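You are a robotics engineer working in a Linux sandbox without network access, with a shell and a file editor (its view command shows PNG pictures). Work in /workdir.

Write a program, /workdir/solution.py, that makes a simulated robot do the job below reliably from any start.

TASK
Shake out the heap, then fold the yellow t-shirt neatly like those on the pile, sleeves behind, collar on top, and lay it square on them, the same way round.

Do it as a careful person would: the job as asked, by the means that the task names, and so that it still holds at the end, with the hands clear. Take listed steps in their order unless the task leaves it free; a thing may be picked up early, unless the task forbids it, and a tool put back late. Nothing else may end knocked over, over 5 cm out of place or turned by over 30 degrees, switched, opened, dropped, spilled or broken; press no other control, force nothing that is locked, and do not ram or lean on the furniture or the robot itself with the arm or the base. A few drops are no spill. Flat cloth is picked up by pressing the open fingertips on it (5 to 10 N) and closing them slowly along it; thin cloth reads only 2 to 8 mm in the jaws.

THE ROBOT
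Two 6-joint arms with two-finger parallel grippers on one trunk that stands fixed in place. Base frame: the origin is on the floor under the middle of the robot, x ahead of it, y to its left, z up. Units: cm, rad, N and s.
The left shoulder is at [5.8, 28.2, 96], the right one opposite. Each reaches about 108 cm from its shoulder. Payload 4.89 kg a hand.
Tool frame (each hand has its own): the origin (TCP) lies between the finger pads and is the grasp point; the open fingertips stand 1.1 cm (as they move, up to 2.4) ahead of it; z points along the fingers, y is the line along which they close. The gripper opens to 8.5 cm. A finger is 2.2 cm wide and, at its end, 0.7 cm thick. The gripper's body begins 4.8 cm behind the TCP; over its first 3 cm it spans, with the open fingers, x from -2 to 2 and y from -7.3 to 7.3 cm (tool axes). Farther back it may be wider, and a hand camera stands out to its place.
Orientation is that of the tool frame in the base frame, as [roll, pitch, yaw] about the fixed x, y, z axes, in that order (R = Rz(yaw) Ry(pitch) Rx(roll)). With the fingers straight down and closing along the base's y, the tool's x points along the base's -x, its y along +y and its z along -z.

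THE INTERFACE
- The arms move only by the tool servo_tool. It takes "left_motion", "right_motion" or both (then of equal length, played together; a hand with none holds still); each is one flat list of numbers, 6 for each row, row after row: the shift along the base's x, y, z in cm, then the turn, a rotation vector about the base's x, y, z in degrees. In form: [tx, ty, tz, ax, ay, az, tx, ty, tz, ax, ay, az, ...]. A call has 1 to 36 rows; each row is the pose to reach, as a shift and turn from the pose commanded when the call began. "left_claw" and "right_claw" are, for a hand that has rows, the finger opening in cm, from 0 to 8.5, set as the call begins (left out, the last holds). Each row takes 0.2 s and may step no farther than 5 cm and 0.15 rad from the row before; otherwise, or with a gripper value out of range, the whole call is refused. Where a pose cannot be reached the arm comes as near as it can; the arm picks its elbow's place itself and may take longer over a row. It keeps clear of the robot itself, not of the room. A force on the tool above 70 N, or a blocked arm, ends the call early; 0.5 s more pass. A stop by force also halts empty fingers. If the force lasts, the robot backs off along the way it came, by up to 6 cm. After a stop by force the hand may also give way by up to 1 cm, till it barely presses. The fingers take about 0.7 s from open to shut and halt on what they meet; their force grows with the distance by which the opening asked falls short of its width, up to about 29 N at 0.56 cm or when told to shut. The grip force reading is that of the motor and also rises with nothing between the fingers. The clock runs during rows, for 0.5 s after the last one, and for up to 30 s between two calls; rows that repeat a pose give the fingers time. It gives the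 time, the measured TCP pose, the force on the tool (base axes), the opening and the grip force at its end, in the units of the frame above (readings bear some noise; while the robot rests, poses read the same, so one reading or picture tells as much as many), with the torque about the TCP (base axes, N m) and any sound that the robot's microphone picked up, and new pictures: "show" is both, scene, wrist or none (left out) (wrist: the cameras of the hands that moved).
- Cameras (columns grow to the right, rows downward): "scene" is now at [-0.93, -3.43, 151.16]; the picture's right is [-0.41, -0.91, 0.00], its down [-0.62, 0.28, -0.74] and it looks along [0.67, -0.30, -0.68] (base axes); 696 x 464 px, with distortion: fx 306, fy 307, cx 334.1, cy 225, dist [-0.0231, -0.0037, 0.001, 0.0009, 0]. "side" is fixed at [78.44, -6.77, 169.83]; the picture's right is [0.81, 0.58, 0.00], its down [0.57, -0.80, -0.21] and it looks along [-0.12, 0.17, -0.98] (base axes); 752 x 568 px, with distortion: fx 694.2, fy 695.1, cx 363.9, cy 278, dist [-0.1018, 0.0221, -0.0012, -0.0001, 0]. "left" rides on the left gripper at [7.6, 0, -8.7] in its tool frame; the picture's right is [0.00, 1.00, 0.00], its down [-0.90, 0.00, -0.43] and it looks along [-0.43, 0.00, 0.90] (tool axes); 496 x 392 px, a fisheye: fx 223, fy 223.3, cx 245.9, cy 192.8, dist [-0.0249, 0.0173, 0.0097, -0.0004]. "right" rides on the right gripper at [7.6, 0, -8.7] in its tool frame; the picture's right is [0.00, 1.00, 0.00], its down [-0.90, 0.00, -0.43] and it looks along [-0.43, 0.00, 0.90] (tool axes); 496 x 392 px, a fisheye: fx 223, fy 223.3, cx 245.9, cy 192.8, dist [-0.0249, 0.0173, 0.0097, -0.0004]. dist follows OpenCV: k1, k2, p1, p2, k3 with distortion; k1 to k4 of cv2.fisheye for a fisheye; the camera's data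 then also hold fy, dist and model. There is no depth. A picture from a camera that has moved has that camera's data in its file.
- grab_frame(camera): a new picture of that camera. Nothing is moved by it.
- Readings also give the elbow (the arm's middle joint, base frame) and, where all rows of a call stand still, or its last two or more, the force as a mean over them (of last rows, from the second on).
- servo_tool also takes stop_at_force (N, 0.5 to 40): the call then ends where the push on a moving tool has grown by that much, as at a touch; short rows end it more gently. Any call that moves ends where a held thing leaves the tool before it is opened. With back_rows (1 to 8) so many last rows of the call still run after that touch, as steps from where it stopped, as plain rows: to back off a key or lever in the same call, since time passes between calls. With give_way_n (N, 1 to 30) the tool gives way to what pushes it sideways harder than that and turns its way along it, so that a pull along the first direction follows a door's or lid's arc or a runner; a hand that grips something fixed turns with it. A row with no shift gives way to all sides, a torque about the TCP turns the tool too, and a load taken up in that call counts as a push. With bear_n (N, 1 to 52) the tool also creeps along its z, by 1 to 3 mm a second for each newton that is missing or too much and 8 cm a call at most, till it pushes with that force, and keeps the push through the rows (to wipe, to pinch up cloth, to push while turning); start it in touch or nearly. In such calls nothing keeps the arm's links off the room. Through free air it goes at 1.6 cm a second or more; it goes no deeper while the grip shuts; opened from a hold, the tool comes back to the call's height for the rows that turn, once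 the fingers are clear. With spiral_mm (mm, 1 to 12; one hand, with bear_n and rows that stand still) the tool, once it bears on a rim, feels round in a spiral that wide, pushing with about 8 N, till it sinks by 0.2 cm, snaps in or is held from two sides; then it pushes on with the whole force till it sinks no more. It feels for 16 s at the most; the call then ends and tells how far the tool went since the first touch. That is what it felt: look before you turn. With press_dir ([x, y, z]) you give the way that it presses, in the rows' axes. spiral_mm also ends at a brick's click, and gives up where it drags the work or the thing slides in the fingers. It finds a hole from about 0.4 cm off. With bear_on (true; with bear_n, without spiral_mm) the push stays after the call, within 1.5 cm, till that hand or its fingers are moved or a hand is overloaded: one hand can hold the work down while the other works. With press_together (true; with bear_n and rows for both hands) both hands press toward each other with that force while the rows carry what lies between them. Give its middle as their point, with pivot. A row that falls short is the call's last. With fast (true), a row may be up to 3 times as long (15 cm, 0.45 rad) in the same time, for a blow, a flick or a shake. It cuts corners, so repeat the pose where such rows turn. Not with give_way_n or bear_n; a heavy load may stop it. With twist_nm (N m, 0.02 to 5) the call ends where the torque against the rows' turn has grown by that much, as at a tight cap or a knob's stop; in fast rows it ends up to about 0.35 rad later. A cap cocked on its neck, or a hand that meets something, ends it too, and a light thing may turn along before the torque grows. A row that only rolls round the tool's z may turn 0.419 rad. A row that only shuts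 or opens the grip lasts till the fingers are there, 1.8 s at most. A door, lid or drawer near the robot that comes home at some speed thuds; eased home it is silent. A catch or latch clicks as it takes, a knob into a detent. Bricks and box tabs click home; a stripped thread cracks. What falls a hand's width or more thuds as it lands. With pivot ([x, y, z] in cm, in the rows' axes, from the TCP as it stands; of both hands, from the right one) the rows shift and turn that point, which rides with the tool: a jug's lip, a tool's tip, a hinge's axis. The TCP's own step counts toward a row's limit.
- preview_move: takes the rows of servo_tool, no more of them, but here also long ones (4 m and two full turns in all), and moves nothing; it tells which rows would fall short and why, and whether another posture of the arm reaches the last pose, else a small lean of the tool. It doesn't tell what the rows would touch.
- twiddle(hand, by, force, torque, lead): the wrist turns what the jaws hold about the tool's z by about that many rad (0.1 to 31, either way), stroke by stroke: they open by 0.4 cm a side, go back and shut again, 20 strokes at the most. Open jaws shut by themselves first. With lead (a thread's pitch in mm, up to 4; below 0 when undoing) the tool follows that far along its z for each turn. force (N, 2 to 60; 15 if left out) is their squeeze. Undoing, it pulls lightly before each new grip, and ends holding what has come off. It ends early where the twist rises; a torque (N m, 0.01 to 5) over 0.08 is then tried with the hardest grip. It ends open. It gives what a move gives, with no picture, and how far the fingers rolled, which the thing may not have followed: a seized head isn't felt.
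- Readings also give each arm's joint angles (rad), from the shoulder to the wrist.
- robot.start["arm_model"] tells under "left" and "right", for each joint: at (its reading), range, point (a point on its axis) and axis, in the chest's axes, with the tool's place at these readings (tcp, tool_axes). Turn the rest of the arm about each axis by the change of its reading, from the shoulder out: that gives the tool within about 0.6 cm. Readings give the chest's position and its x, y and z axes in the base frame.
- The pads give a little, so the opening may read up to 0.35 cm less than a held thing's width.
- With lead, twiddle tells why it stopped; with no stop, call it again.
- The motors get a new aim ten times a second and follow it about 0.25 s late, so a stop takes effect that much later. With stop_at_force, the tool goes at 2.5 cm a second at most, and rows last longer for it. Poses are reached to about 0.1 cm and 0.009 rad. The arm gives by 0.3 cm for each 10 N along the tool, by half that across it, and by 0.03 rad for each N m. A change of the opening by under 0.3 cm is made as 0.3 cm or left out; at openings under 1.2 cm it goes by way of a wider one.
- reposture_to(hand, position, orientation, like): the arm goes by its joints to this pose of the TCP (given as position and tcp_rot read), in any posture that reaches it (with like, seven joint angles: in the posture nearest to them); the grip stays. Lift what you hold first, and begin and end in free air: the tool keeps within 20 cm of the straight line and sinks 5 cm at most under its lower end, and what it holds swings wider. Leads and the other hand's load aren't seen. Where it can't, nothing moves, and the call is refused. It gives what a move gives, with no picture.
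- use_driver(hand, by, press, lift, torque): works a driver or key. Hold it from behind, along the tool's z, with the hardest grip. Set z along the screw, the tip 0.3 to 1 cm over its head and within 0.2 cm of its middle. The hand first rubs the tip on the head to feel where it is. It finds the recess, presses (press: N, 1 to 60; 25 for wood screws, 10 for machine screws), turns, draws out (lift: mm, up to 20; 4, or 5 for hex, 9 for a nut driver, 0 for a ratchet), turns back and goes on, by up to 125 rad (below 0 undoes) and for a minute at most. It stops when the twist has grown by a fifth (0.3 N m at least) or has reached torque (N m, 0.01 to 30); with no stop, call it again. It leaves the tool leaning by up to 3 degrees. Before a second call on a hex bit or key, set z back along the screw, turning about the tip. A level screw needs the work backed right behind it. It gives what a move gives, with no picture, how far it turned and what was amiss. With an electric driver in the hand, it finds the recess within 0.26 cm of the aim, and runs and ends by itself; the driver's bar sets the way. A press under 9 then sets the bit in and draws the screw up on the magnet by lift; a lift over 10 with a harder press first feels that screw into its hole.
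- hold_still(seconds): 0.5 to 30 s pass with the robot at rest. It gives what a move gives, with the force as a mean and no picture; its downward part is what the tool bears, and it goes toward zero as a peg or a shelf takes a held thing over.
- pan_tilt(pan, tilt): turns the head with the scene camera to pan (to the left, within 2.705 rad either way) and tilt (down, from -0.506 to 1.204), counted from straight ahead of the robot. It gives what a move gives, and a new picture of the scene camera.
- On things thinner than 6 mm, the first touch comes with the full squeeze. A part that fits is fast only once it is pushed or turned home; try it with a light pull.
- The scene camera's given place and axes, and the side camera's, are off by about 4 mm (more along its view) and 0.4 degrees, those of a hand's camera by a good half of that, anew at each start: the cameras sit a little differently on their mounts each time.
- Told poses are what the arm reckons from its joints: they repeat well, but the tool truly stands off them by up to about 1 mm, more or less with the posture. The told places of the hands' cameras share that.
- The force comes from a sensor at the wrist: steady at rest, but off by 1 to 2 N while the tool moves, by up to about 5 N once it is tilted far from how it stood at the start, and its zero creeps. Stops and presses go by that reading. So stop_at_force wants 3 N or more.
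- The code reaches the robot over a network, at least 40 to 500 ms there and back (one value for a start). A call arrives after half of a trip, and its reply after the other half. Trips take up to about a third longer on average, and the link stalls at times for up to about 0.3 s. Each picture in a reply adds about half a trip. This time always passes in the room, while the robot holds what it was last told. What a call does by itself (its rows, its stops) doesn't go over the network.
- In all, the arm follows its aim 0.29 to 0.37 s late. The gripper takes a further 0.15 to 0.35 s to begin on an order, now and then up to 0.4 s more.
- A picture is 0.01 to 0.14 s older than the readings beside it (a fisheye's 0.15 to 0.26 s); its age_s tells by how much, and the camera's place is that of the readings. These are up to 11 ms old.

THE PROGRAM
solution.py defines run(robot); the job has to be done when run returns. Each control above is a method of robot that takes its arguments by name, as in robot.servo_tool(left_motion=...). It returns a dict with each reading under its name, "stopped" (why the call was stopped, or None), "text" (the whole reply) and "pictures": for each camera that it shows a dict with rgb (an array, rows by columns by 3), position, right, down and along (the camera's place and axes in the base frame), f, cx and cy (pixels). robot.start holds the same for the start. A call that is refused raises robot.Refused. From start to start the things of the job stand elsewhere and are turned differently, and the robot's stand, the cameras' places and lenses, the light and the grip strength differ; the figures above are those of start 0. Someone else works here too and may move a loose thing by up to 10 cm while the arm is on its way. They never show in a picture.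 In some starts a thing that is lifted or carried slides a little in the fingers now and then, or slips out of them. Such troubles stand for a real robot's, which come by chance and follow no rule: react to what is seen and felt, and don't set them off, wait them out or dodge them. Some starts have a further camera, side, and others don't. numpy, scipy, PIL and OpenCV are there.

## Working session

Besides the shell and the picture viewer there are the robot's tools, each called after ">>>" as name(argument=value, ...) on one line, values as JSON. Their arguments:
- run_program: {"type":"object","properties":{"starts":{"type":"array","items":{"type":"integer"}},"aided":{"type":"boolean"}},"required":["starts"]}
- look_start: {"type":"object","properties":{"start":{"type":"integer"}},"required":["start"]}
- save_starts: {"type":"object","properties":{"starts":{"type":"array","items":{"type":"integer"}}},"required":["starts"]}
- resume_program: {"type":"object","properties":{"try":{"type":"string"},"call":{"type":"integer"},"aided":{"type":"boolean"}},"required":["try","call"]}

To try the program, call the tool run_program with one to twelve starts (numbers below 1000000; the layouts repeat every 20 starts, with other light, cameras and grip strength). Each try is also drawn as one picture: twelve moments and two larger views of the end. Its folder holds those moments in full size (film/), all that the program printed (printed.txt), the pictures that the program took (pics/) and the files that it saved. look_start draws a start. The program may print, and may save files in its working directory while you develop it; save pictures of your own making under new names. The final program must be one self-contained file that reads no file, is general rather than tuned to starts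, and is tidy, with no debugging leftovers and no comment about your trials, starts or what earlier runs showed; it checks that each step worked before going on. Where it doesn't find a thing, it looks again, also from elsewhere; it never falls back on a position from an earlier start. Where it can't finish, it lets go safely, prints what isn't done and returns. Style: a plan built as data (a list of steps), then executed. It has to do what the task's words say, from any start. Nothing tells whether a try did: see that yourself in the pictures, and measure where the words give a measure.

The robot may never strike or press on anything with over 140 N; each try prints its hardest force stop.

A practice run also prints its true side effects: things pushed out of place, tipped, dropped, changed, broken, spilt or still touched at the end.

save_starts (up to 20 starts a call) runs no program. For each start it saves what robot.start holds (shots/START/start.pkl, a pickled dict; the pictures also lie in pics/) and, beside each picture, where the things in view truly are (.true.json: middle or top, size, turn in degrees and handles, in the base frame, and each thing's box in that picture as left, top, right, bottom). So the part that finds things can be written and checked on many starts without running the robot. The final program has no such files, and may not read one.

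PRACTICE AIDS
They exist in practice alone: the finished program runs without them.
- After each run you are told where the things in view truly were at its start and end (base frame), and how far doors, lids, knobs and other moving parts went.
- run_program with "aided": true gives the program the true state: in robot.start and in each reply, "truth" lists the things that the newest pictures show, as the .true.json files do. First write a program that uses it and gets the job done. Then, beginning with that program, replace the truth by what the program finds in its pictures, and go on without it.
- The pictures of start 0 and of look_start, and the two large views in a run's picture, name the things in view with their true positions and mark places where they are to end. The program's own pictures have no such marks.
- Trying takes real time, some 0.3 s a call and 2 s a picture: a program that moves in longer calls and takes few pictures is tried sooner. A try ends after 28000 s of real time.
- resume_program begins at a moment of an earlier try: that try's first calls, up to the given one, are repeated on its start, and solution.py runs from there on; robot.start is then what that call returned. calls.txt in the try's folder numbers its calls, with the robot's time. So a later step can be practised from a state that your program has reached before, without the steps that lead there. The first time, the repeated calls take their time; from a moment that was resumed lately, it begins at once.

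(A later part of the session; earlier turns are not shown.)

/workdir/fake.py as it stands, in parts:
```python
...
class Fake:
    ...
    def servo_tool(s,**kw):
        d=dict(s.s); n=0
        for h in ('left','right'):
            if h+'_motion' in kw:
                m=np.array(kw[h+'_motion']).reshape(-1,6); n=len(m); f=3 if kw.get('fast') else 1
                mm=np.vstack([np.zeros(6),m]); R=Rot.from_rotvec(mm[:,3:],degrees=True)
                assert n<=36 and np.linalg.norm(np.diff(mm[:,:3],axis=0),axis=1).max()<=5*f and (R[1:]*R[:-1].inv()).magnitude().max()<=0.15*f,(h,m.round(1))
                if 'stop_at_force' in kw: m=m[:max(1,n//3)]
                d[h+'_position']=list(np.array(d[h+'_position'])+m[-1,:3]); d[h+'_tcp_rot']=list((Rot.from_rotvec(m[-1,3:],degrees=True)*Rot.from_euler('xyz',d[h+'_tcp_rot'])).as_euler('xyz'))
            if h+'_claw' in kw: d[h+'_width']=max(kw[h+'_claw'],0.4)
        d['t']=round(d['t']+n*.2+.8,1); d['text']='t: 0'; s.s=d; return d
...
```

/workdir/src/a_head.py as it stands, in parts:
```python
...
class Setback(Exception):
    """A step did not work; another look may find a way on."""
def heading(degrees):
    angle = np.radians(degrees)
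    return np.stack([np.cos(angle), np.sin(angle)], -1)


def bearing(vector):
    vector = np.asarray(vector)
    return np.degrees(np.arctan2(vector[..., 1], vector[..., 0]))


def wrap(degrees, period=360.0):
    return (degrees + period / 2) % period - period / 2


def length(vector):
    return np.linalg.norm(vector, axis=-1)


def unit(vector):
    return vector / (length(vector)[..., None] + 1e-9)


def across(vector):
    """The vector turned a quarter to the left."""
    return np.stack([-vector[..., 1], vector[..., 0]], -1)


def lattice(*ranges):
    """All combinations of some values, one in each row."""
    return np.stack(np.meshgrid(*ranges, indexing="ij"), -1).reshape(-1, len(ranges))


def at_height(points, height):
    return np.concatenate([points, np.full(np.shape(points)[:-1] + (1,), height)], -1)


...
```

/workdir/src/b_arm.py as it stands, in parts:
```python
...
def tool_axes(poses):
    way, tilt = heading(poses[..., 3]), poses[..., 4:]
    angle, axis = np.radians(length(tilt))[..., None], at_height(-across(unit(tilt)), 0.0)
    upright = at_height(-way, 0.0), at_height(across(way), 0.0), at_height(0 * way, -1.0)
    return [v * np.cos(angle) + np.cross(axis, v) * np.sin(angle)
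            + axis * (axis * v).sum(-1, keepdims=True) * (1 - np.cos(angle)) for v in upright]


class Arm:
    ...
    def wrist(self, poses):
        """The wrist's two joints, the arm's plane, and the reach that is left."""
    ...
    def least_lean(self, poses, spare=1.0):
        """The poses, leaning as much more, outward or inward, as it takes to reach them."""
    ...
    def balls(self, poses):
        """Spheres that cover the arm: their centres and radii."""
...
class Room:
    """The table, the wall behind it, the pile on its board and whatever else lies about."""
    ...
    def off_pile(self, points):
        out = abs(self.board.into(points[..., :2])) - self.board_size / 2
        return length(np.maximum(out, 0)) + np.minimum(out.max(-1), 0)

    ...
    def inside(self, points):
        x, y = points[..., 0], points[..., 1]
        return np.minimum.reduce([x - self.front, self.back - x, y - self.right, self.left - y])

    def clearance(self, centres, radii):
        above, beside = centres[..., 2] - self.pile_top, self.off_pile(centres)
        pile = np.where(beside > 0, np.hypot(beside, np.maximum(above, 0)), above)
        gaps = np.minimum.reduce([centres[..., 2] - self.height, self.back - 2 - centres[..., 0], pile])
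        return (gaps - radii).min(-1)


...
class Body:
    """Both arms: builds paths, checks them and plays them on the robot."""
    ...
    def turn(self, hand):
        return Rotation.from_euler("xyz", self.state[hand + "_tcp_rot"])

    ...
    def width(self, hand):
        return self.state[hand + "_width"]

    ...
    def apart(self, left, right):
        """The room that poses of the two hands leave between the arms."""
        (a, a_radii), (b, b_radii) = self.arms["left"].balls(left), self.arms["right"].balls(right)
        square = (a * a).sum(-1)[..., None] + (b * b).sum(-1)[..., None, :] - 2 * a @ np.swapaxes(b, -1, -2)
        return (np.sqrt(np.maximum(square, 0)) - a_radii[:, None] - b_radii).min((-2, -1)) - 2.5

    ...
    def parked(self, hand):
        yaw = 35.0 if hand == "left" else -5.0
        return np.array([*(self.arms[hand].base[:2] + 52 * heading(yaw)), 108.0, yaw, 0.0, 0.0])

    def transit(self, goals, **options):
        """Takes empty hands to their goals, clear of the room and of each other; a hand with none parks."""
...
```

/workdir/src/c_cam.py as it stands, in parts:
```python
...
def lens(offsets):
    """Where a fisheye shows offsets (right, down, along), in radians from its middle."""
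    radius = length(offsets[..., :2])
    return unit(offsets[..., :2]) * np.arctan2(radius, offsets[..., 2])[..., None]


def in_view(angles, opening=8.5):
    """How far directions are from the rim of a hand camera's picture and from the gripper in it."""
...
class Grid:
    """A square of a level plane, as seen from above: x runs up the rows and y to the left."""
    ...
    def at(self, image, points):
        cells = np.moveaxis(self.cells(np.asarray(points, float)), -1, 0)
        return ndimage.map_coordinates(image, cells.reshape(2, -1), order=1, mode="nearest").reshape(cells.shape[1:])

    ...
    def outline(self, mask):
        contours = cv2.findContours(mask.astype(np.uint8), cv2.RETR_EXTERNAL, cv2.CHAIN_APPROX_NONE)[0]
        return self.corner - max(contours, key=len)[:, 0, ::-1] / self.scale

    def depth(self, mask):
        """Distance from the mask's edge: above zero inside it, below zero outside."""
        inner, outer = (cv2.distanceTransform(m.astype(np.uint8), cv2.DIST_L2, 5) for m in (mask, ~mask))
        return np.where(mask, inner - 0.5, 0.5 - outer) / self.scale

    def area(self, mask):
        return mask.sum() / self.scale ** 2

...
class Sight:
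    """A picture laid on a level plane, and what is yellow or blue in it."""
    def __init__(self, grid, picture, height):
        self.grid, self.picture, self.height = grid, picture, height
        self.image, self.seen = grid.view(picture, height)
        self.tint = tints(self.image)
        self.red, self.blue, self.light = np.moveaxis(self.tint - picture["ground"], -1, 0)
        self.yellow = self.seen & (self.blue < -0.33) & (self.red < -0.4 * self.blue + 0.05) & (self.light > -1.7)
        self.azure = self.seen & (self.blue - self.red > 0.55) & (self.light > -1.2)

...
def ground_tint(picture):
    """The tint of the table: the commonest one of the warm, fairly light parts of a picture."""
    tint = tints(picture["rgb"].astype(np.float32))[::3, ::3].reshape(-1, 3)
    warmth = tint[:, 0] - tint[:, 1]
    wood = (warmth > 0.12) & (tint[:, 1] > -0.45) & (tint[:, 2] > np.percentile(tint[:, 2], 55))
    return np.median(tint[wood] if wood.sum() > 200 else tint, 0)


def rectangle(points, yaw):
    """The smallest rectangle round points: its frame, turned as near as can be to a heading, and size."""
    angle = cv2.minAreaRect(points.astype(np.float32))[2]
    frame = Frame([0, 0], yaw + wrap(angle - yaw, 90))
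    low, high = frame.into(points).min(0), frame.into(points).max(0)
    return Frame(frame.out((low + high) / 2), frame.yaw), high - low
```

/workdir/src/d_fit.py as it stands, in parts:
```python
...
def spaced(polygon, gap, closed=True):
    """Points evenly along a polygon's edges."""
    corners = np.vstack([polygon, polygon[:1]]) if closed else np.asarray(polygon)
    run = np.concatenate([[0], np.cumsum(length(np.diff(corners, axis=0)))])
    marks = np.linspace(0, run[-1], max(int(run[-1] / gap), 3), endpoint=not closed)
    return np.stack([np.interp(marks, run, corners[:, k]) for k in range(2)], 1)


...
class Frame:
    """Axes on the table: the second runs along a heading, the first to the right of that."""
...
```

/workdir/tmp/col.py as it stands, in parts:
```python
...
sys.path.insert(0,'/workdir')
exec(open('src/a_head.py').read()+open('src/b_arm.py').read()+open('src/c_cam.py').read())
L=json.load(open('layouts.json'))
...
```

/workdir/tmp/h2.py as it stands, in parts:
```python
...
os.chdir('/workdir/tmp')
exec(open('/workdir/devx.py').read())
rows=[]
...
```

View /workdir/tmp/m.png

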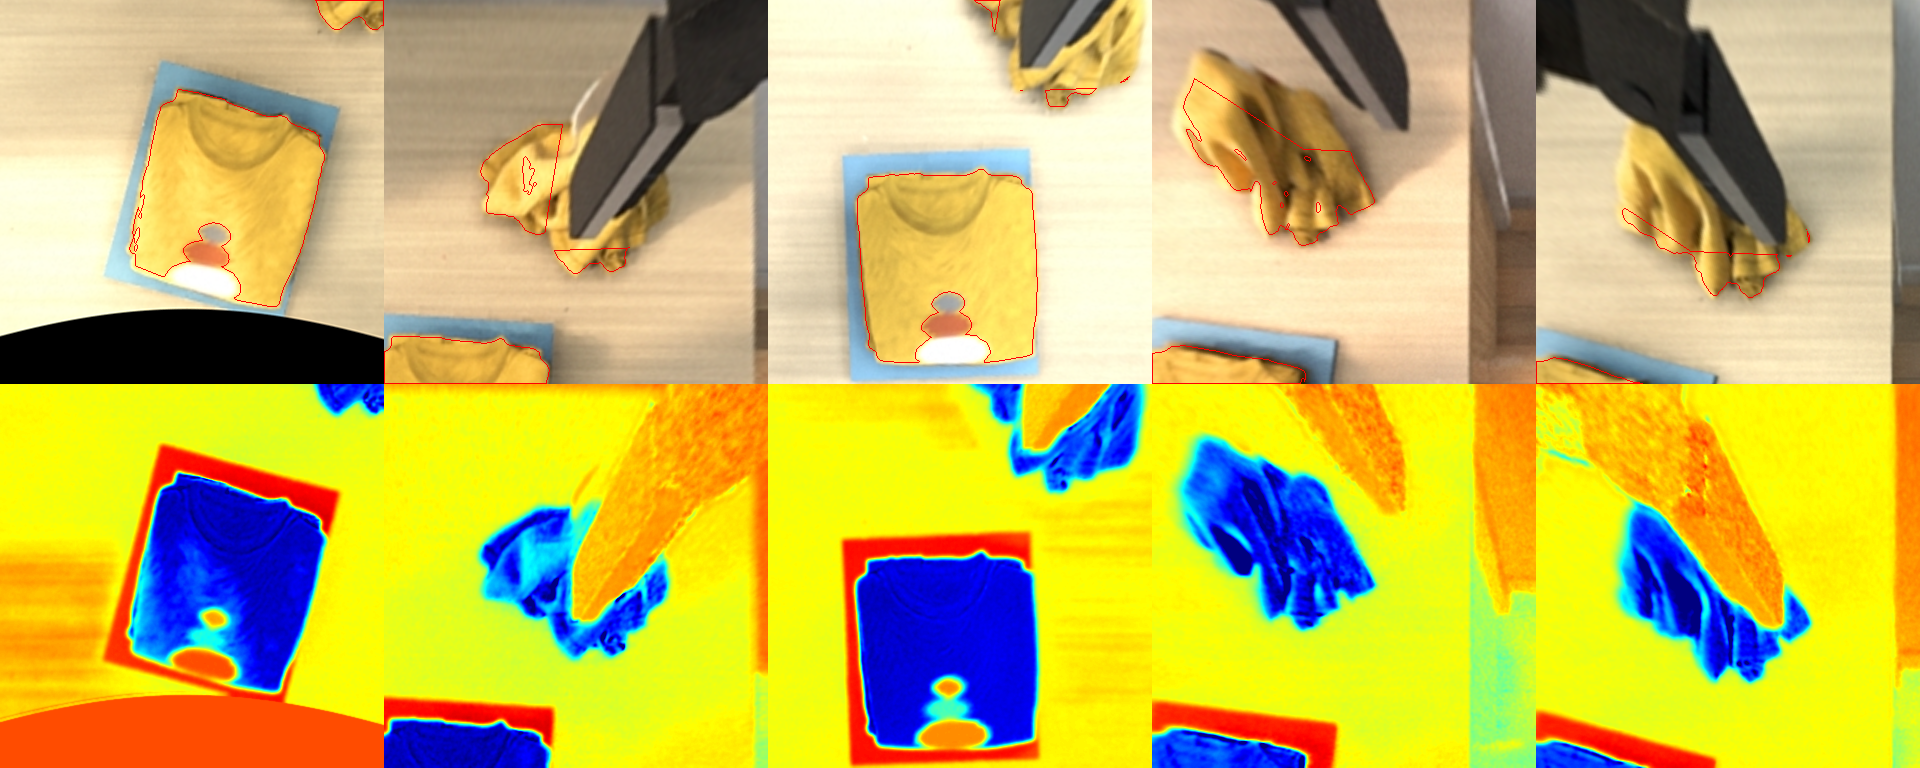

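```bash
cd /workdir; python3 - <<'E'
s=open('src/c_cam.py').read()
s=s.replace("""        self.yellow = self.seen & (self.blue < -0.33) & (self.red < -0.4 * self.blue + 0.05) & (self.light > -1.7)
""","""        glare = np.clip((self.image[..., 1] - 170) / 60, 0, 1)
        self.yellow = self.seen & (self.blue < 0.12 * glare - 0.32) & (self.red < 0.33) & (self.light > -1.7)
""")
open('src/c_cam.py','w').write(s)
E
cat > src/e_see.py <<'E'

# ---------------------------------------------------------------- looking

USUAL_TABLE = 75.0
LOOKOUTS = ((52, 25), (48, -12), (48, 65), (72, 20))


def find_board(sights):
    """The points of the blue board that lies under something yellow."""
    grid = sights[0].grid
    azure, yellow = (np.any([getattr(sight, colour) for sight in sights], 0) for colour in ("azure", "yellow"))
    rims = [azure & (grid.depth(piece) > -5) for piece in grid.pieces(yellow, 80)]
    rim = max(rims, key=np.sum, default=azure & False)
    pieces = grid.pieces(rim, 3)
    return grid.points[np.any(pieces, 0)] if pieces and grid.area(rim) > 15 else None


def find_level(pictures, grid, heights, chosen):
    """The height at which two pictures agree best on the cells that `chosen` picks from each."""
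    def likeness(height):
        sights = [Sight(grid, picture, height) for picture in pictures]
        cells = ndimage.binary_erosion(chosen(sights[0]) & chosen(sights[1]), iterations=3)
        a, b = ((sight.tint - cv2.GaussianBlur(sight.tint, (0, 0), 2.0))[cells] * [1, 1, 0.5] for sight in sights)
        return (a * b).sum() / np.sqrt((a * a).sum() * (b * b).sum() + 1e-9)

    rough = max(heights, key=likeness)
    return max(rough + np.arange(-0.8, 0.9, 0.2), key=likeness)


def find_edge(sights, start, way, stretch):
    """How far from a point the table goes on in a direction, judged along a stretch across it."""
    steps = np.arange(0.0, 100.0, 0.5)
    lines = start + steps[:, None, None] * way + np.arange(*stretch, 1.0)[:, None] * across(way)
    strength, known = np.zeros(len(steps)), np.zeros(len(steps), bool)
    for sight in sights:
        grid = sight.grid
        plain = grid.at(grid.depth(sight.seen & ~sight.yellow & ~sight.azure), lines) > 2
        change = np.dstack([grid.at(layer, lines + way) - grid.at(layer, lines - way)
                            for layer in (sight.red, sight.blue, 0.3 * sight.light)])
        for k in np.flatnonzero(plain.sum(1) >= 12):
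            strength[k], known[k] = max(strength[k], length(np.median(change[k, plain[k]], 0))), True
    found = np.flatnonzero(strength > 0.055)
    if len(found):
        return steps[found[0] + strength[found[0]:found[0] + 5].argmax()]
    return steps[known].max() if known.any() else 0.0


def survey(pictures, centre):
    """The room, from two pictures of one camera on either side of the pile and one of the other."""
    def bare(sight):
        return sight.seen & (sight.grid.depth(sight.yellow | sight.azure) < -1.5)

    def cloth(sight):
        return sight.seen & (sight.grid.depth(sight.yellow) > -2.5) & (length(sight.grid.points - centre) < 17)

    height = find_level(pictures[:2], Grid(centre, 48, 1.5), USUAL_TABLE + np.arange(-12, 12.5, 1.0), bare)
    points = find_board([Sight(Grid(centre, 36, 4), picture, height + 0.7) for picture in pictures[:2]])
    if points is None:
        raise Setback("the pile is not to be seen")
    board, size = rectangle(points, 0.0)
    centre = board.origin
    top = find_level(pictures[:2], Grid(centre, 20, 3), height + np.arange(1.0, 16.0, 0.8), cloth)
    grid = Grid(centre + [20, 25], 95, 2)
    sights = [Sight(grid, picture, height) for picture in pictures]
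    rim = size.max() / 2
    front, back, right, left = (
        centre[axis] + sign * (rim + find_edge(sights, centre + sign * rim * way, sign * way, stretch))
        for axis, sign, way, stretch in ((0, -1, heading(0), (-45, 25)), (0, 1, heading(0), (-25, 45)),
                                         (1, -1, heading(90), (-12, 50)), (1, 1, heading(90), (-50, 12))))
    room = Room(height, front, back, right, left, board, size, top, np.zeros((0, 2)))
    odd = np.any([sight.seen & ((sight.blue - sight.red > 0.35) | (sight.light < -1.0))
                  & (grid.depth(sight.yellow) < -6) for sight in sights[:2]], 0)
    odd &= (room.inside(grid.points) > 3) & (room.off_pile(grid.points) > 4)
    for piece in grid.pieces(ndimage.binary_closing(odd, iterations=4), 12):
        room.clutter = np.vstack([room.clutter, spaced(grid.outline(piece), 4.0)])
    return room, sights


class Eyes:
    """Takes the hands' cameras to where they see something."""

    def __init__(self, body):
        self.body = body
        self.mounts = {}
        for hand in HANDS:
            picture, back = body.state["pictures"][hand], body.turn(hand).inv()
            self.mounts[hand] = (back.apply(picture["position"] - np.array(body.state[hand + "_position"])),
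                                 back.apply([picture[axis] for axis in ("right", "down", "along")]))

    def picture(self, hand):
        """The picture of a hand's camera that came with the last reply."""
        picture = self.body.state["pictures"][hand]
        return dict(picture, opening=self.body.width(hand), ground=ground_tint(picture))

    def from_above(self, places):
        """Pictures from hands that hang high over places on the table."""
        goals = {hand: self.body.arms[hand].least_lean([*place, USUAL_TABLE + 46, 0, 0, 0])
                 for hand, place in places.items()}
        self.body.transit(goals, claw=8.5, rest=1, show="wrist")
        return [self.picture(hand) for hand in places]

    def find_room(self):
        picture = self.picture("left")
        for lookout in (*LOOKOUTS, None):
            points = find_board([Sight(Grid(picture["position"], 70, 2), picture, USUAL_TABLE)])
            if points is not None:
                break
            if lookout is None:
                raise Setback("the pile is not to be seen")
            picture, = self.from_above({"left": lookout})
        centre = (points.min(0) + points.max(0)) / 2
        pictures = self.from_above({"left": centre + [-2, -20]})
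        pictures += self.from_above({"left": centre + [12, 26], "right": centre + [10, -24]})
        return survey(pictures, centre)

    def look(self, points, height, distance):
        """A picture of points at a height, from as nearly overhead and as near a distance as can be."""
        body = self.body
        centre = (points.min(0) + points.max(0)) / 2
        best = None
        for hand, arm in body.arms.items():
            azimuth = arm.azimuth(centre)
            out, aside, rise, yaw = lattice(np.arange(-20, 13, 4.0), [-8, 0, 8], [0, 5, 10, 15], np.arange(-90, 91, 45)).T
            places = Frame(centre, azimuth).out(np.column_stack([aside, out]))
            poses = arm.least_lean(np.column_stack([places, height + distance + rise, azimuth + yaw, 0 * places]))
            axes = np.stack(tool_axes(poses), 1)
            eyes = poses[:, :3] + self.mounts[hand][0] @ axes
            offsets = (at_height(points, height) - eyes[:, None]) @ np.swapaxes(self.mounts[hand][1] @ axes, 1, 2)
            gaps = np.minimum.reduce([arm.wrist(poses)[3], body.room.clearance(*arm.balls(poses)), body.apart(
                *(poses if other == hand else body.parked(other) for other in HANDS)) - 1])
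            cost = 500 * np.maximum(0.03 - in_view(lens(offsets)).min(1), 0) + length(eyes[:, :2] - centre)
            cost += 0.5 * rise + 0.06 * abs(yaw) + 1e3 * (gaps < 0)
            if best is None or cost.min() < best[0]:
                best = cost.min(), hand, poses[cost.argmin()]
        body.transit({best[1]: best[2]}, claw=8.5, rest=1, show="wrist")
        return self.picture(best[1])

E
mv src/d_fit.py src/f_act.py src_old/ 2>/dev/null; cat > devx.py <<'E'
import time,os,json,pickle,sys,traceback
src=''.join(open('/workdir/src/'+f).read() for f in sorted(os.listdir('/workdir/src')) if f.endswith('.py'))
if os.path.basename(os.getcwd())[:1].isdigit(): open('core.py','w').write(src)
exec(compile(src,'core.py','exec'))
LAY=json.load(open('/workdir/layouts.json'))
def log(*a):
    with open('log.txt','a') as f: print(*a,file=f)
def start_no(): return int(''.join(c for c in os.getcwd().split('start')[-1].split('_')[0] if c.isdigit()))
def yl(r):
    _,y,z=Rotation.from_euler('xyz',r).as_matrix().T; t=np.degrees(np.arccos(np.clip(-z[2],-1,1)))*unit(z[:2]); y=Rotation.from_rotvec([*across(t),0],degrees=True).apply(y)
    return int(wrap(bearing(y)-90)),int(t[0]),int(t[1])
class Spy:
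    def __init__(s,robot):
        s._r=robot; s.start=robot.start if 'arm_model' in robot.start else {**robot.start,'arm_model':pickle.load(open(f'/workdir/shots/{start_no()%20}/start.pkl','rb'))['arm_model']}; s.Refused=robot.Refused; s.n=0; s.t0=time.time(); s.truth=robot.start.get('truth'); s.q=robot.start; s.c=time.process_time()
    def shirt(s):
        x=[t for t in s.truth or [] if t['name']=='yellow t-shirt']; return x[0] if x else None
    def __getattr__(s,name):
        def f(**kw):
            cpu=time.process_time()-s.c; r=getattr(s._r,name)(**kw); s.n+=1
            if 'left_position' in r: s.q=r
            if r.get('truth'): s.truth=r['truth']
            q=s.q; T=s.shirt()
            o={k:(round(v,1) if isinstance(v,float) else v) for k,v in kw.items() if 'motion' not in k and k not in('press_dir','right_claw')}
            log(f"#{s.n} {name[:5]} {max([len(v)//6 for k,v in kw.items() if 'motion' in k]+[0])} {o} c{cpu:.1f} w{time.time()-s.t0:.0f} t{q['t']} {(r['stopped'] or '')[:70]}",*[f"|{h[0]} {np.round(q[h+'_position'],1).tolist()} {yl(q[h+'_tcp_rot'])} F{q[h+'_ft_force']} w{q[h+'_width']}" for h in HANDS if h+'_motion' in kw],
                *[l for l in r['text'].split('\n') if ':' not in l[:22] and not l.startswith(('left joints','right joints')) or 'short' in l][:2])
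            if T and r.get('truth') and 'show' in kw: log('      own',T['own_corners'],'neck',T['neck'],'open',T['lies_open'],'top',T['top_z'])
            s.c=time.process_time()
            return r
        return f
def true_room(k):
    l=LAY[str(k%20)]; return Room(74.0,l['xb']-80,l['xb'],l['ye'],l['ye']+110,Frame([l['px'],l['py']],l['yaw']),np.array([24.,29]),79.0,np.zeros((0,2)))
E
cat > solution.py <<'E'
exec(open('/workdir/devx.py').read())
def run(robot):
    spy=Spy(robot); k=start_no(); b=Body(spy); E=Eyes(b)
    def prev(goals):
        kw={}
        for h,p in goals.items():
            p=np.array(p,float); t=Rotation.from_matrix(np.stack(tool_axes(p),-1))*b.turn(h).inv()
            kw[h+'_motion']=np.hstack([p[...,:3]-b.state[h+'_position'],t.as_rotvec(degrees=True)]).ravel().tolist()
        try: return robot.preview_move(**kw)['text'].replace('\n',' / ')[:500]
        except Exception as e: return 'REF '+str(e)[:200]
    try:
        _s=survey
        def sv(p,c):
            pickle.dump((p,c),open('survey.pkl','wb')); return _s(p,c)
        globals()['survey']=sv
        room,sights=E.find_room(); b.room=room; log(room.height,room.front,room.back,room.right,room.left,room.board.origin,room.board.yaw,room.board_size,room.pile_top,len(room.clutter)); log(LAY[str(k%20)])
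        T=spy.shirt(); c=np.array(T['centre'][:2]); p=E.look(c+box([30,30]),room.height,24); pickle.dump((p,spy.truth,c),open('heap.pkl','wb'))
        p=E.look(room.board.out(box(room.board_size)),room.pile_top,24); pickle.dump((p,spy.truth,c),open('pile.pkl','wb'))
        F=room.board; L,R=F.out([[-9.7,-11.2],[9.7,-11.2]])
        for yl_,yr in ((-90,-90),(0,0),(-90,90),(90,90)):
            goals={'left':[[*(L+[25,0]),105,F.yaw+yl_,0,0],[*L,81,F.yaw+yl_,0,0]],'right':[[*(R+[25,0]),105,F.yaw+yr,0,0],[*R,81,F.yaw+yr,0,0]]}
            G={h:np.array(v) for h,v in goals.items()}
            log('F',yl_,yr,L.round(1),'r',length(L-[6,42]).round(1),'spare',b.arms['left'].wrist(G['left'])[3].round(1),'apart',b.apart(G['left'],G['right']).round(1),prev(goals))
        if k%20 in (0,12,19):
            b.transit({},claw=8.5)
            for az in (-30,10):
              for yaw in (-90,0):
                for z in (81,95):
                    rows=[[*(np.array([6,42])+r*heading(az)),z,yaw,0,0] for r in range(40,17,-2)]
                    log('near',az,yaw,z,prev({'left':rows}))
    except Exception as e:
        log(traceback.format_exc()); print('ERR',e)
E
python3 - <<'E'
import os,sys
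os.makedirs('/workdir/tmp/f_start3',exist_ok=True); os.chdir('/workdir/tmp/f_start3'); sys.path.insert(0,'/workdir'); open('log.txt','w')
from fake import Fake
exec(open('/workdir/solution.py').read())
import numpy as np
r=Fake(3); run(r); print(open('log.txt').read()[:3000])
E
```

```text
#1 servo 7 {'left_claw': 8.5, 'show': 'wrist'} c0.0 w0 t2.2  |l [45.0, -7.7, 121.0] (0, 0, 0) F[0.0, 0.0, 0.0] w8.5 |r [57.8, -46.5, 108.0] (-5, 0, 0) F[0.0, 0.0, 0.0] w8.5
      own [[79.7, -0.9, 74.2], [81.2, -8.7, 74.2], [68.8, -10.1, 74.1], [86.4, -3.2, 74.3]] neck [73.3, -17.9, 74.2] open 0.18 top 87.1
#2 servo 12 {'left_claw': 8.5, 'show': 'wrist'} c0.0 w0 t5.4  |l [59.0, 38.3, 121.0] (0, 0, 0) F[0.0, 0.0, 0.0] w8.5 |r [57.0, -11.7, 121.0] (0, 0, 0) F[0.0, 0.0, 0.0] w8.5
      own [[79.7, -0.9, 74.2], [81.2, -8.7, 74.2], [68.8, -10.1, 74.1], [86.4, -3.2, 74.3]] neck [73.3, -17.9, 74.2] open 0.18 top 87.1
76.4 28.127980918709692 103.35992215628039 -22.210048706735538 101.02189253083517 [46.99395154 12.65592191] 13.134021759033203 [22.10619548 26.73194124] 77.80000000000001 7
{'px': 47.4, 'py': 12.4, 'yaw': 13.0, 'xb': 109.4, 'ye': -25.1}
#3 servo 9 {'left_claw': 8.5, 'show': 'wrist'} c1.0 w1 t8.0  |l [48.6, 71.8, 108.0] (35, 0, 0) F[0.0, 0.0, 0.0] w8.5 |r [78.9, -8.8, 100.4] (24, 0, 0) F[0.0, 0.0, 0.0] w8.5
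      own [[79.7, -0.9, 74.2], [81.2, -8.7, 74.2], [68.8, -10.1, 74.1], [86.4, -3.2, 74.3]] neck [73.3, -17.9, 74.2] open 0.18 top 87.1
#4 servo 16 {'left_claw': 8.5, 'show': 'wrist'} c0.0 w1 t12.0  |l [45.6, 3.8, 101.8] (-80, 0, 0) F[0.0, 0.0, 0.0] w8.5 |r [57.8, -46.5, 108.0] (-5, 0, 0) F[0.0, 0.0, 0.0] w8.5
      own [[79.7, -0.9, 74.2], [81.2, -8.7, 74.2], [68.8, -10.1, 74.1], [86.4, -3.2, 74.3]] neck [73.3, -17.9, 74.2] open 0.18 top 87.1
F -90 -90 [33.9 19.6] r 35.8 spare [20.  1.] apart [1.7 1.7] t: 0
F 0 0 [33.9 19.6] r 35.8 spare [20.  1.] apart [3.7 3.7] t: 0
F -90 90 [33.9 19.6] r 35.8 spare [20.  1.] apart [3.7 3.7] t: 0
F 90 90 [33.9 19.6] r 35.8 spare [20.  1.] apart [1.7 1.7] t: 0
```

>>> run_program(starts=[0,12,19,13,14,15,17,18,5,8,9,10], aided=true)

```text
start 0: the program ran to its end; ended at 20 s after 17 calls; force stops 0; side effects: none; picture: runs/008_start0/film.png
truly, at the start (base frame, cm): yellow t-shirt middle [81.3, -6.7, 77.5], its own corners (two of the hem, then the upper outer ends) [[81.1, 1.3, 74.2], [83.7, -6.2, 74.2], [71.6, -9.3, 74.1], [87.9, 0.0, 74.3]], the middle of its top edge [77.1, -16.4, 74.2], 18% lying open; folded yellow t-shirt middle [48.5, 13.2, 77.9], turned -88.0 degrees; folded yellow t-shirt middle [49.4, 13.7, 75.8], turned -90.0 degrees; shirt board middle [49.0, 13.5, 74.4], turned -89.0 degrees
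truly, at the end (base frame, cm): yellow t-shirt middle [81.3, -6.7, 77.5], its own corners (two of the hem, then the upper outer ends) [[81.1, 1.3, 74.2], [83.7, -6.2, 74.2], [71.6, -9.3, 74.1], [87.9, 0.0, 74.3]], the middle of its top edge [77.1, -16.4, 74.2], 18% lying open

start 12: the program ran to its end; ended at 20 s after 17 calls; force stops 0; side effects: none; picture: runs/008_start12/film.png
truly, at the start (base frame, cm): yellow t-shirt middle [82.8, -17.0, 77.5], its own corners (two of the hem, then the upper outer ends) [[84.6, -9.2, 74.2], [85.2, -17.1, 74.2], [72.7, -17.2, 74.1], [90.9, -12.3, 74.3]], the middle of its top edge [76.2, -25.4, 74.2], 18% lying open; folded yellow t-shirt middle [50.8, -2.9, 77.9], turned -86.0 degrees; folded yellow t-shirt middle [51.8, -2.2, 75.8], turned -89.0 degrees; shirt board middle [51.3, -2.6, 74.4], turned -88.0 degrees
truly, at the end (base frame, cm): yellow t-shirt middle [82.8, -17.0, 77.5], its own corners (two of the hem, then the upper outer ends) [[84.6, -9.2, 74.2], [85.2, -17.1, 74.2], [72.7, -17.2, 74.1], [90.9, -12.3, 74.3]], the middle of its top edge [76.2, -25.4, 74.2], 18% lying open

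start 19: the program ran to its end; ended at 18 s after 17 calls; force stops 0; side effects: none; picture: runs/008_start19/film.png
truly, at the start (base frame, cm): yellow t-shirt middle [73.0, -7.3, 77.5], its own corners (two of the hem, then the upper outer ends) [[71.4, 0.5, 74.2], [75.3, -6.4, 74.2], [63.9, -11.6, 74.1], [78.4, 0.4, 74.3]], the middle of its top edge [70.5, -17.7, 74.2], 18% lying open; folded yellow t-shirt middle [41.2, 8.0, 77.9], turned -104.0 degrees; folded yellow t-shirt middle [42.2, 7.8, 75.8], turned -106.0 degrees; shirt board middle [41.8, 8.1, 74.4], turned -105.0 degrees
truly, at the end (base frame, cm): yellow t-shirt middle [73.0, -7.3, 77.5], its own corners (two of the hem, then the upper outer ends) [[71.4, 0.5, 74.2], [75.3, -6.4, 74.2], [63.9, -11.6, 74.1], [78.4, 0.4, 74.3]], the middle of its top edge [70.5, -17.7, 74.2], 18% lying open

start 13: the program ran to its end; ended at 21 s after 8 calls; force stops 0; side effects: none; picture: runs/008_start13/film.png
truly, at the start (base frame, cm): yellow t-shirt middle [72.0, 47.0, 77.5], its own corners (two of the hem, then the upper outer ends) [[74.9, 54.4, 74.2], [74.4, 46.5, 74.2], [62.0, 48.4, 74.1], [80.7, 50.5, 74.3]], the middle of its top edge [64.2, 39.7, 74.2], 18% lying open; folded yellow t-shirt middle [42.5, 60.5, 77.9], turned -103.0 degrees; folded yellow t-shirt middle [43.5, 60.3, 75.8], turned -106.0 degrees; shirt board middle [43.1, 60.7, 74.4], turned -104.0 degrees
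truly, at the end (base frame, cm): yellow t-shirt middle [72.0, 47.0, 77.5], its own corners (two of the hem, then the upper outer ends) [[74.9, 54.4, 74.2], [74.4, 46.5, 74.2], [62.0, 48.4, 74.1], [80.7, 50.5, 74.3]], the middle of its top edge [64.2, 39.7, 74.2], 18% lying open; folded yellow t-shirt middle [42.5, 60.5, 77.9], turned -103.0 degrees; folded yellow t-shirt middle [43.5, 60.3, 75.8], turned -106.0 degrees; shirt board middle [43.1, 60.7, 74.4], turned -104.0 degrees

start 14: the program ran to its end; ended at 14 s after 8 calls; force stops 0; side effects: none; picture: runs/008_start14/film.png
truly, at the start (base frame, cm): yellow t-shirt middle [77.4, 4.4, 77.5], its own corners (two of the hem, then the upper outer ends) [[75.4, 12.1, 74.2], [79.6, 5.4, 74.2], [68.6, -0.5, 74.1], [82.4, 12.4, 74.3]], the middle of its top edge [75.5, -6.1, 74.2], 18% lying open; folded yellow t-shirt middle [46.2, 19.7, 77.9], turned -92.0 degrees; folded yellow t-shirt middle [47.1, 19.8, 75.8], turned -95.0 degrees; shirt board middle [46.8, 19.9, 74.4], turned -93.0 degrees
truly, at the end (base frame, cm): yellow t-shirt middle [77.4, 4.4, 77.5], its own corners (two of the hem, then the upper outer ends) [[75.4, 12.1, 74.2], [79.6, 5.4, 74.2], [68.6, -0.5, 74.1], [82.4, 12.4, 74.3]], the middle of its top edge [75.5, -6.1, 74.2], 18% lying open; folded yellow t-shirt middle [46.2, 19.7, 77.9], turned -92.0 degrees; folded yellow t-shirt middle [47.1, 19.8, 75.8], turned -95.0 degrees; shirt board middle [46.8, 19.9, 74.4], turned -93.0 degrees

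start 15: the program ran to its end; ended at 16 s after 8 calls; force stops 0; side effects: none; picture: runs/008_start15/film.png
truly, at the start (base frame, cm): yellow t-shirt middle [73.2, 2.1, 77.5], its own corners (two of the hem, then the upper outer ends) [[74.7, 9.9, 74.2], [75.6, 2.0, 74.2], [63.1, 1.6, 74.1], [81.2, 7.1, 74.3]], the middle of its top edge [66.9, -6.5, 74.2], 18% lying open; folded yellow t-shirt middle [41.5, 23.4, 77.9], turned -98.0 degrees; folded yellow t-shirt middle [42.5, 23.0, 75.8], turned -101.0 degrees; shirt board middle [42.1, 23.6, 74.4], turned -100.0 degrees
truly, at the end (base frame, cm): yellow t-shirt middle [73.2, 2.1, 77.5], its own corners (two of the hem, then the upper outer ends) [[74.7, 9.9, 74.2], [75.6, 2.0, 74.2], [63.1, 1.6, 74.1], [81.2, 7.1, 74.3]], the middle of its top edge [66.9, -6.5, 74.2], 18% lying open; folded yellow t-shirt middle [41.5, 23.4, 77.9], turned -98.0 degrees; folded yellow t-shirt middle [42.5, 23.0, 75.8], turned -101.0 degrees; shirt board middle [42.1, 23.6, 74.4], turned -100.0 degrees

start 17: the program ran to its end; ended at 18 s after 8 calls; force stops 0; side effects: none; picture: runs/008_start17/film.png
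truly, at the start (base frame, cm): yellow t-shirt middle [77.1, 1.3, 77.5], its own corners (two of the hem, then the upper outer ends) [[80.3, 8.7, 74.2], [79.4, 0.8, 74.2], [67.1, 3.1, 74.1], [85.9, 4.5, 74.3]], the middle of its top edge [69.0, -5.6, 74.2], 18% lying open; folded yellow t-shirt middle [39.3, 11.5, 77.9], turned -90.0 degrees; folded yellow t-shirt middle [40.2, 11.9, 75.8], turned -92.0 degrees; shirt board middle [39.9, 11.8, 74.4], turned -91.0 degrees
truly, at the end (base frame, cm): yellow t-shirt middle [77.1, 1.3, 77.5], its own corners (two of the hem, then the upper outer ends) [[80.3, 8.7, 74.2], [79.4, 0.8, 74.2], [67.1, 3.1, 74.1], [85.9, 4.5, 74.3]], the middle of its top edge [69.0, -5.6, 74.2], 18% lying open; folded yellow t-shirt middle [39.3, 11.5, 77.9], turned -90.0 degrees; folded yellow t-shirt middle [40.2, 11.9, 75.8], turned -92.0 degrees; shirt board middle [39.9, 11.8, 74.4], turned -91.0 degrees

start 18: the program ran to its end; ended at 14 s after 8 calls; force stops 0; side effects: none; picture: runs/008_start18/film.png
truly, at the start (base frame, cm): yellow t-shirt middle [78.5, 21.9, 77.5], its own corners (two of the hem, then the upper outer ends) [[80.5, 29.6, 74.2], [80.9, 21.7, 74.2], [68.4, 22.1, 74.1], [86.7, 26.5, 74.3]], the middle of its top edge [71.7, 13.7, 74.2], 18% lying open; folded yellow t-shirt middle [46.4, 35.6, 77.9], turned -92.0 degrees; folded yellow t-shirt middle [47.3, 35.8, 75.8], turned -95.0 degrees; shirt board middle [46.9, 35.9, 74.4], turned -93.0 degrees
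truly, at the end (base frame, cm): yellow t-shirt middle [78.5, 21.9, 77.5], its own corners (two of the hem, then the upper outer ends) [[80.5, 29.6, 74.2], [80.9, 21.7, 74.2], [68.4, 22.1, 74.1], [86.7, 26.5, 74.3]], the middle of its top edge [71.7, 13.7, 74.2], 18% lying open; folded yellow t-shirt middle [46.4, 35.6, 77.9], turned -92.0 degrees; folded yellow t-shirt middle [47.3, 35.8, 75.8], turned -95.0 degrees; shirt board middle [46.9, 35.9, 74.4], turned -93.0 degrees

start 5: the program ran to its end; ended at 15 s after 8 calls; force stops 0; side effects: none; picture: runs/008_start5/film.png
truly, at the start (base frame, cm): yellow t-shirt middle [75.1, 7.2, 77.5], its own corners (two of the hem, then the upper outer ends) [[75.3, 15.2, 74.2], [77.5, 7.6, 74.2], [65.2, 5.2, 74.1], [82.1, 13.5, 74.3]], the middle of its top edge [70.2, -2.3, 74.2], 18% lying open; folded yellow t-shirt middle [42.8, 18.3, 77.9], turned -97.0 degrees; folded yellow t-shirt middle [43.7, 18.0, 75.8], turned -99.0 degrees; shirt board middle [43.4, 18.5, 74.4], turned -98.0 degrees
truly, at the end (base frame, cm): yellow t-shirt middle [75.1, 7.2, 77.5], its own corners (two of the hem, then the upper outer ends) [[75.3, 15.2, 74.2], [77.5, 7.6, 74.2], [65.2, 5.2, 74.1], [82.1, 13.5, 74.3]], the middle of its top edge [70.2, -2.3, 74.2], 18% lying open; folded yellow t-shirt middle [42.8, 18.3, 77.9], turned -97.0 degrees; folded yellow t-shirt middle [43.7, 18.0, 75.8], turned -99.0 degrees; shirt board middle [43.4, 18.5, 74.4], turned -98.0 degrees

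start 8: the program ran to its end; ended at 15 s after 8 calls; force stops 0; side effects: none; picture: runs/008_start8/film.png
truly, at the start (base frame, cm): yellow t-shirt middle [80.8, 13.4, 77.5], its own corners (two of the hem, then the upper outer ends) [[80.9, 21.4, 74.2], [83.2, 13.8, 74.2], [70.9, 11.3, 74.1], [87.7, 19.8, 74.3]], the middle of its top edge [76.0, 3.9, 74.2], 18% lying open; folded yellow t-shirt middle [44.1, 20.6, 77.9], turned -96.0 degrees; folded yellow t-shirt middle [45.0, 20.3, 75.8], turned -99.0 degrees; shirt board middle [44.6, 20.8, 74.4], turned -97.0 degrees
truly, at the end (base frame, cm): yellow t-shirt middle [80.8, 13.4, 77.5], its own corners (two of the hem, then the upper outer ends) [[80.9, 21.4, 74.2], [83.2, 13.8, 74.2], [70.9, 11.3, 74.1], [87.7, 19.8, 74.3]], the middle of its top edge [76.0, 3.9, 74.2], 18% lying open; folded yellow t-shirt middle [44.1, 20.6, 77.9], turned -96.0 degrees; folded yellow t-shirt middle [45.0, 20.3, 75.8], turned -99.0 degrees; shirt board middle [44.6, 20.8, 74.4], turned -97.0 degrees

start 9: the program ran to its end; ended at 14 s after 8 calls; force stops 0; side effects: none; picture: runs/008_start9/film.png
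truly, at the start (base frame, cm): yellow t-shirt middle [75.0, -4.1, 77.5], its own corners (two of the hem, then the upper outer ends) [[78.2, 3.2, 74.2], [77.3, -4.6, 74.2], [65.0, -2.2, 74.1], [83.8, -1.0, 74.3]], the middle of its top edge [66.8, -11.0, 74.2], 18% lying open; folded yellow t-shirt middle [45.1, 20.3, 77.9], turned -80.0 degrees; folded yellow t-shirt middle [46.3, 21.5, 75.8], turned -83.0 degrees; shirt board middle [45.6, 20.6, 74.4], turned -81.0 degrees
truly, at the end (base frame, cm): yellow t-shirt middle [75.0, -4.1, 77.5], its own corners (two of the hem, then the upper outer ends) [[78.2, 3.2, 74.2], [77.3, -4.6, 74.2], [65.0, -2.2, 74.1], [83.8, -1.0, 74.3]], the middle of its top edge [66.8, -11.0, 74.2], 18% lying open; folded yellow t-shirt middle [45.1, 20.3, 77.9], turned -80.0 degrees; folded yellow t-shirt middle [46.3, 21.5, 75.8], turned -83.0 degrees; shirt board middle [45.6, 20.6, 74.4], turned -81.0 degrees

start 10: the program ran to its end; ended at 13 s after 8 calls; force stops 0; side effects: none; picture: runs/008_start10/film.png
truly, at the start (base frame, cm): yellow t-shirt middle [80.1, 15.3, 77.5], its own corners (two of the hem, then the upper outer ends) [[81.5, 23.1, 74.2], [82.5, 15.3, 74.2], [70.0, 14.6, 74.1], [88.0, 20.5, 74.3]], the middle of its top edge [74.0, 6.6, 74.2], 18% lying open; folded yellow t-shirt middle [48.8, 23.6, 77.9], turned -89.0 degrees; folded yellow t-shirt middle [49.7, 24.0, 75.8], turned -91.0 degrees; shirt board middle [49.4, 23.9, 74.4], turned -90.0 degrees
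truly, at the end (base frame, cm): yellow t-shirt middle [80.1, 15.3, 77.5], its own corners (two of the hem, then the upper outer ends) [[81.5, 23.1, 74.2], [82.5, 15.3, 74.2], [70.0, 14.6, 74.1], [88.0, 20.5, 74.3]], the middle of its top edge [74.0, 6.6, 74.2], 18% lying open; folded yellow t-shirt middle [48.8, 23.6, 77.9], turned -89.0 degrees; folded yellow t-shirt middle [49.7, 24.0, 75.8], turned -91.0 degrees; shirt board middle [49.4, 23.9, 74.4], turned -90.0 degrees
```

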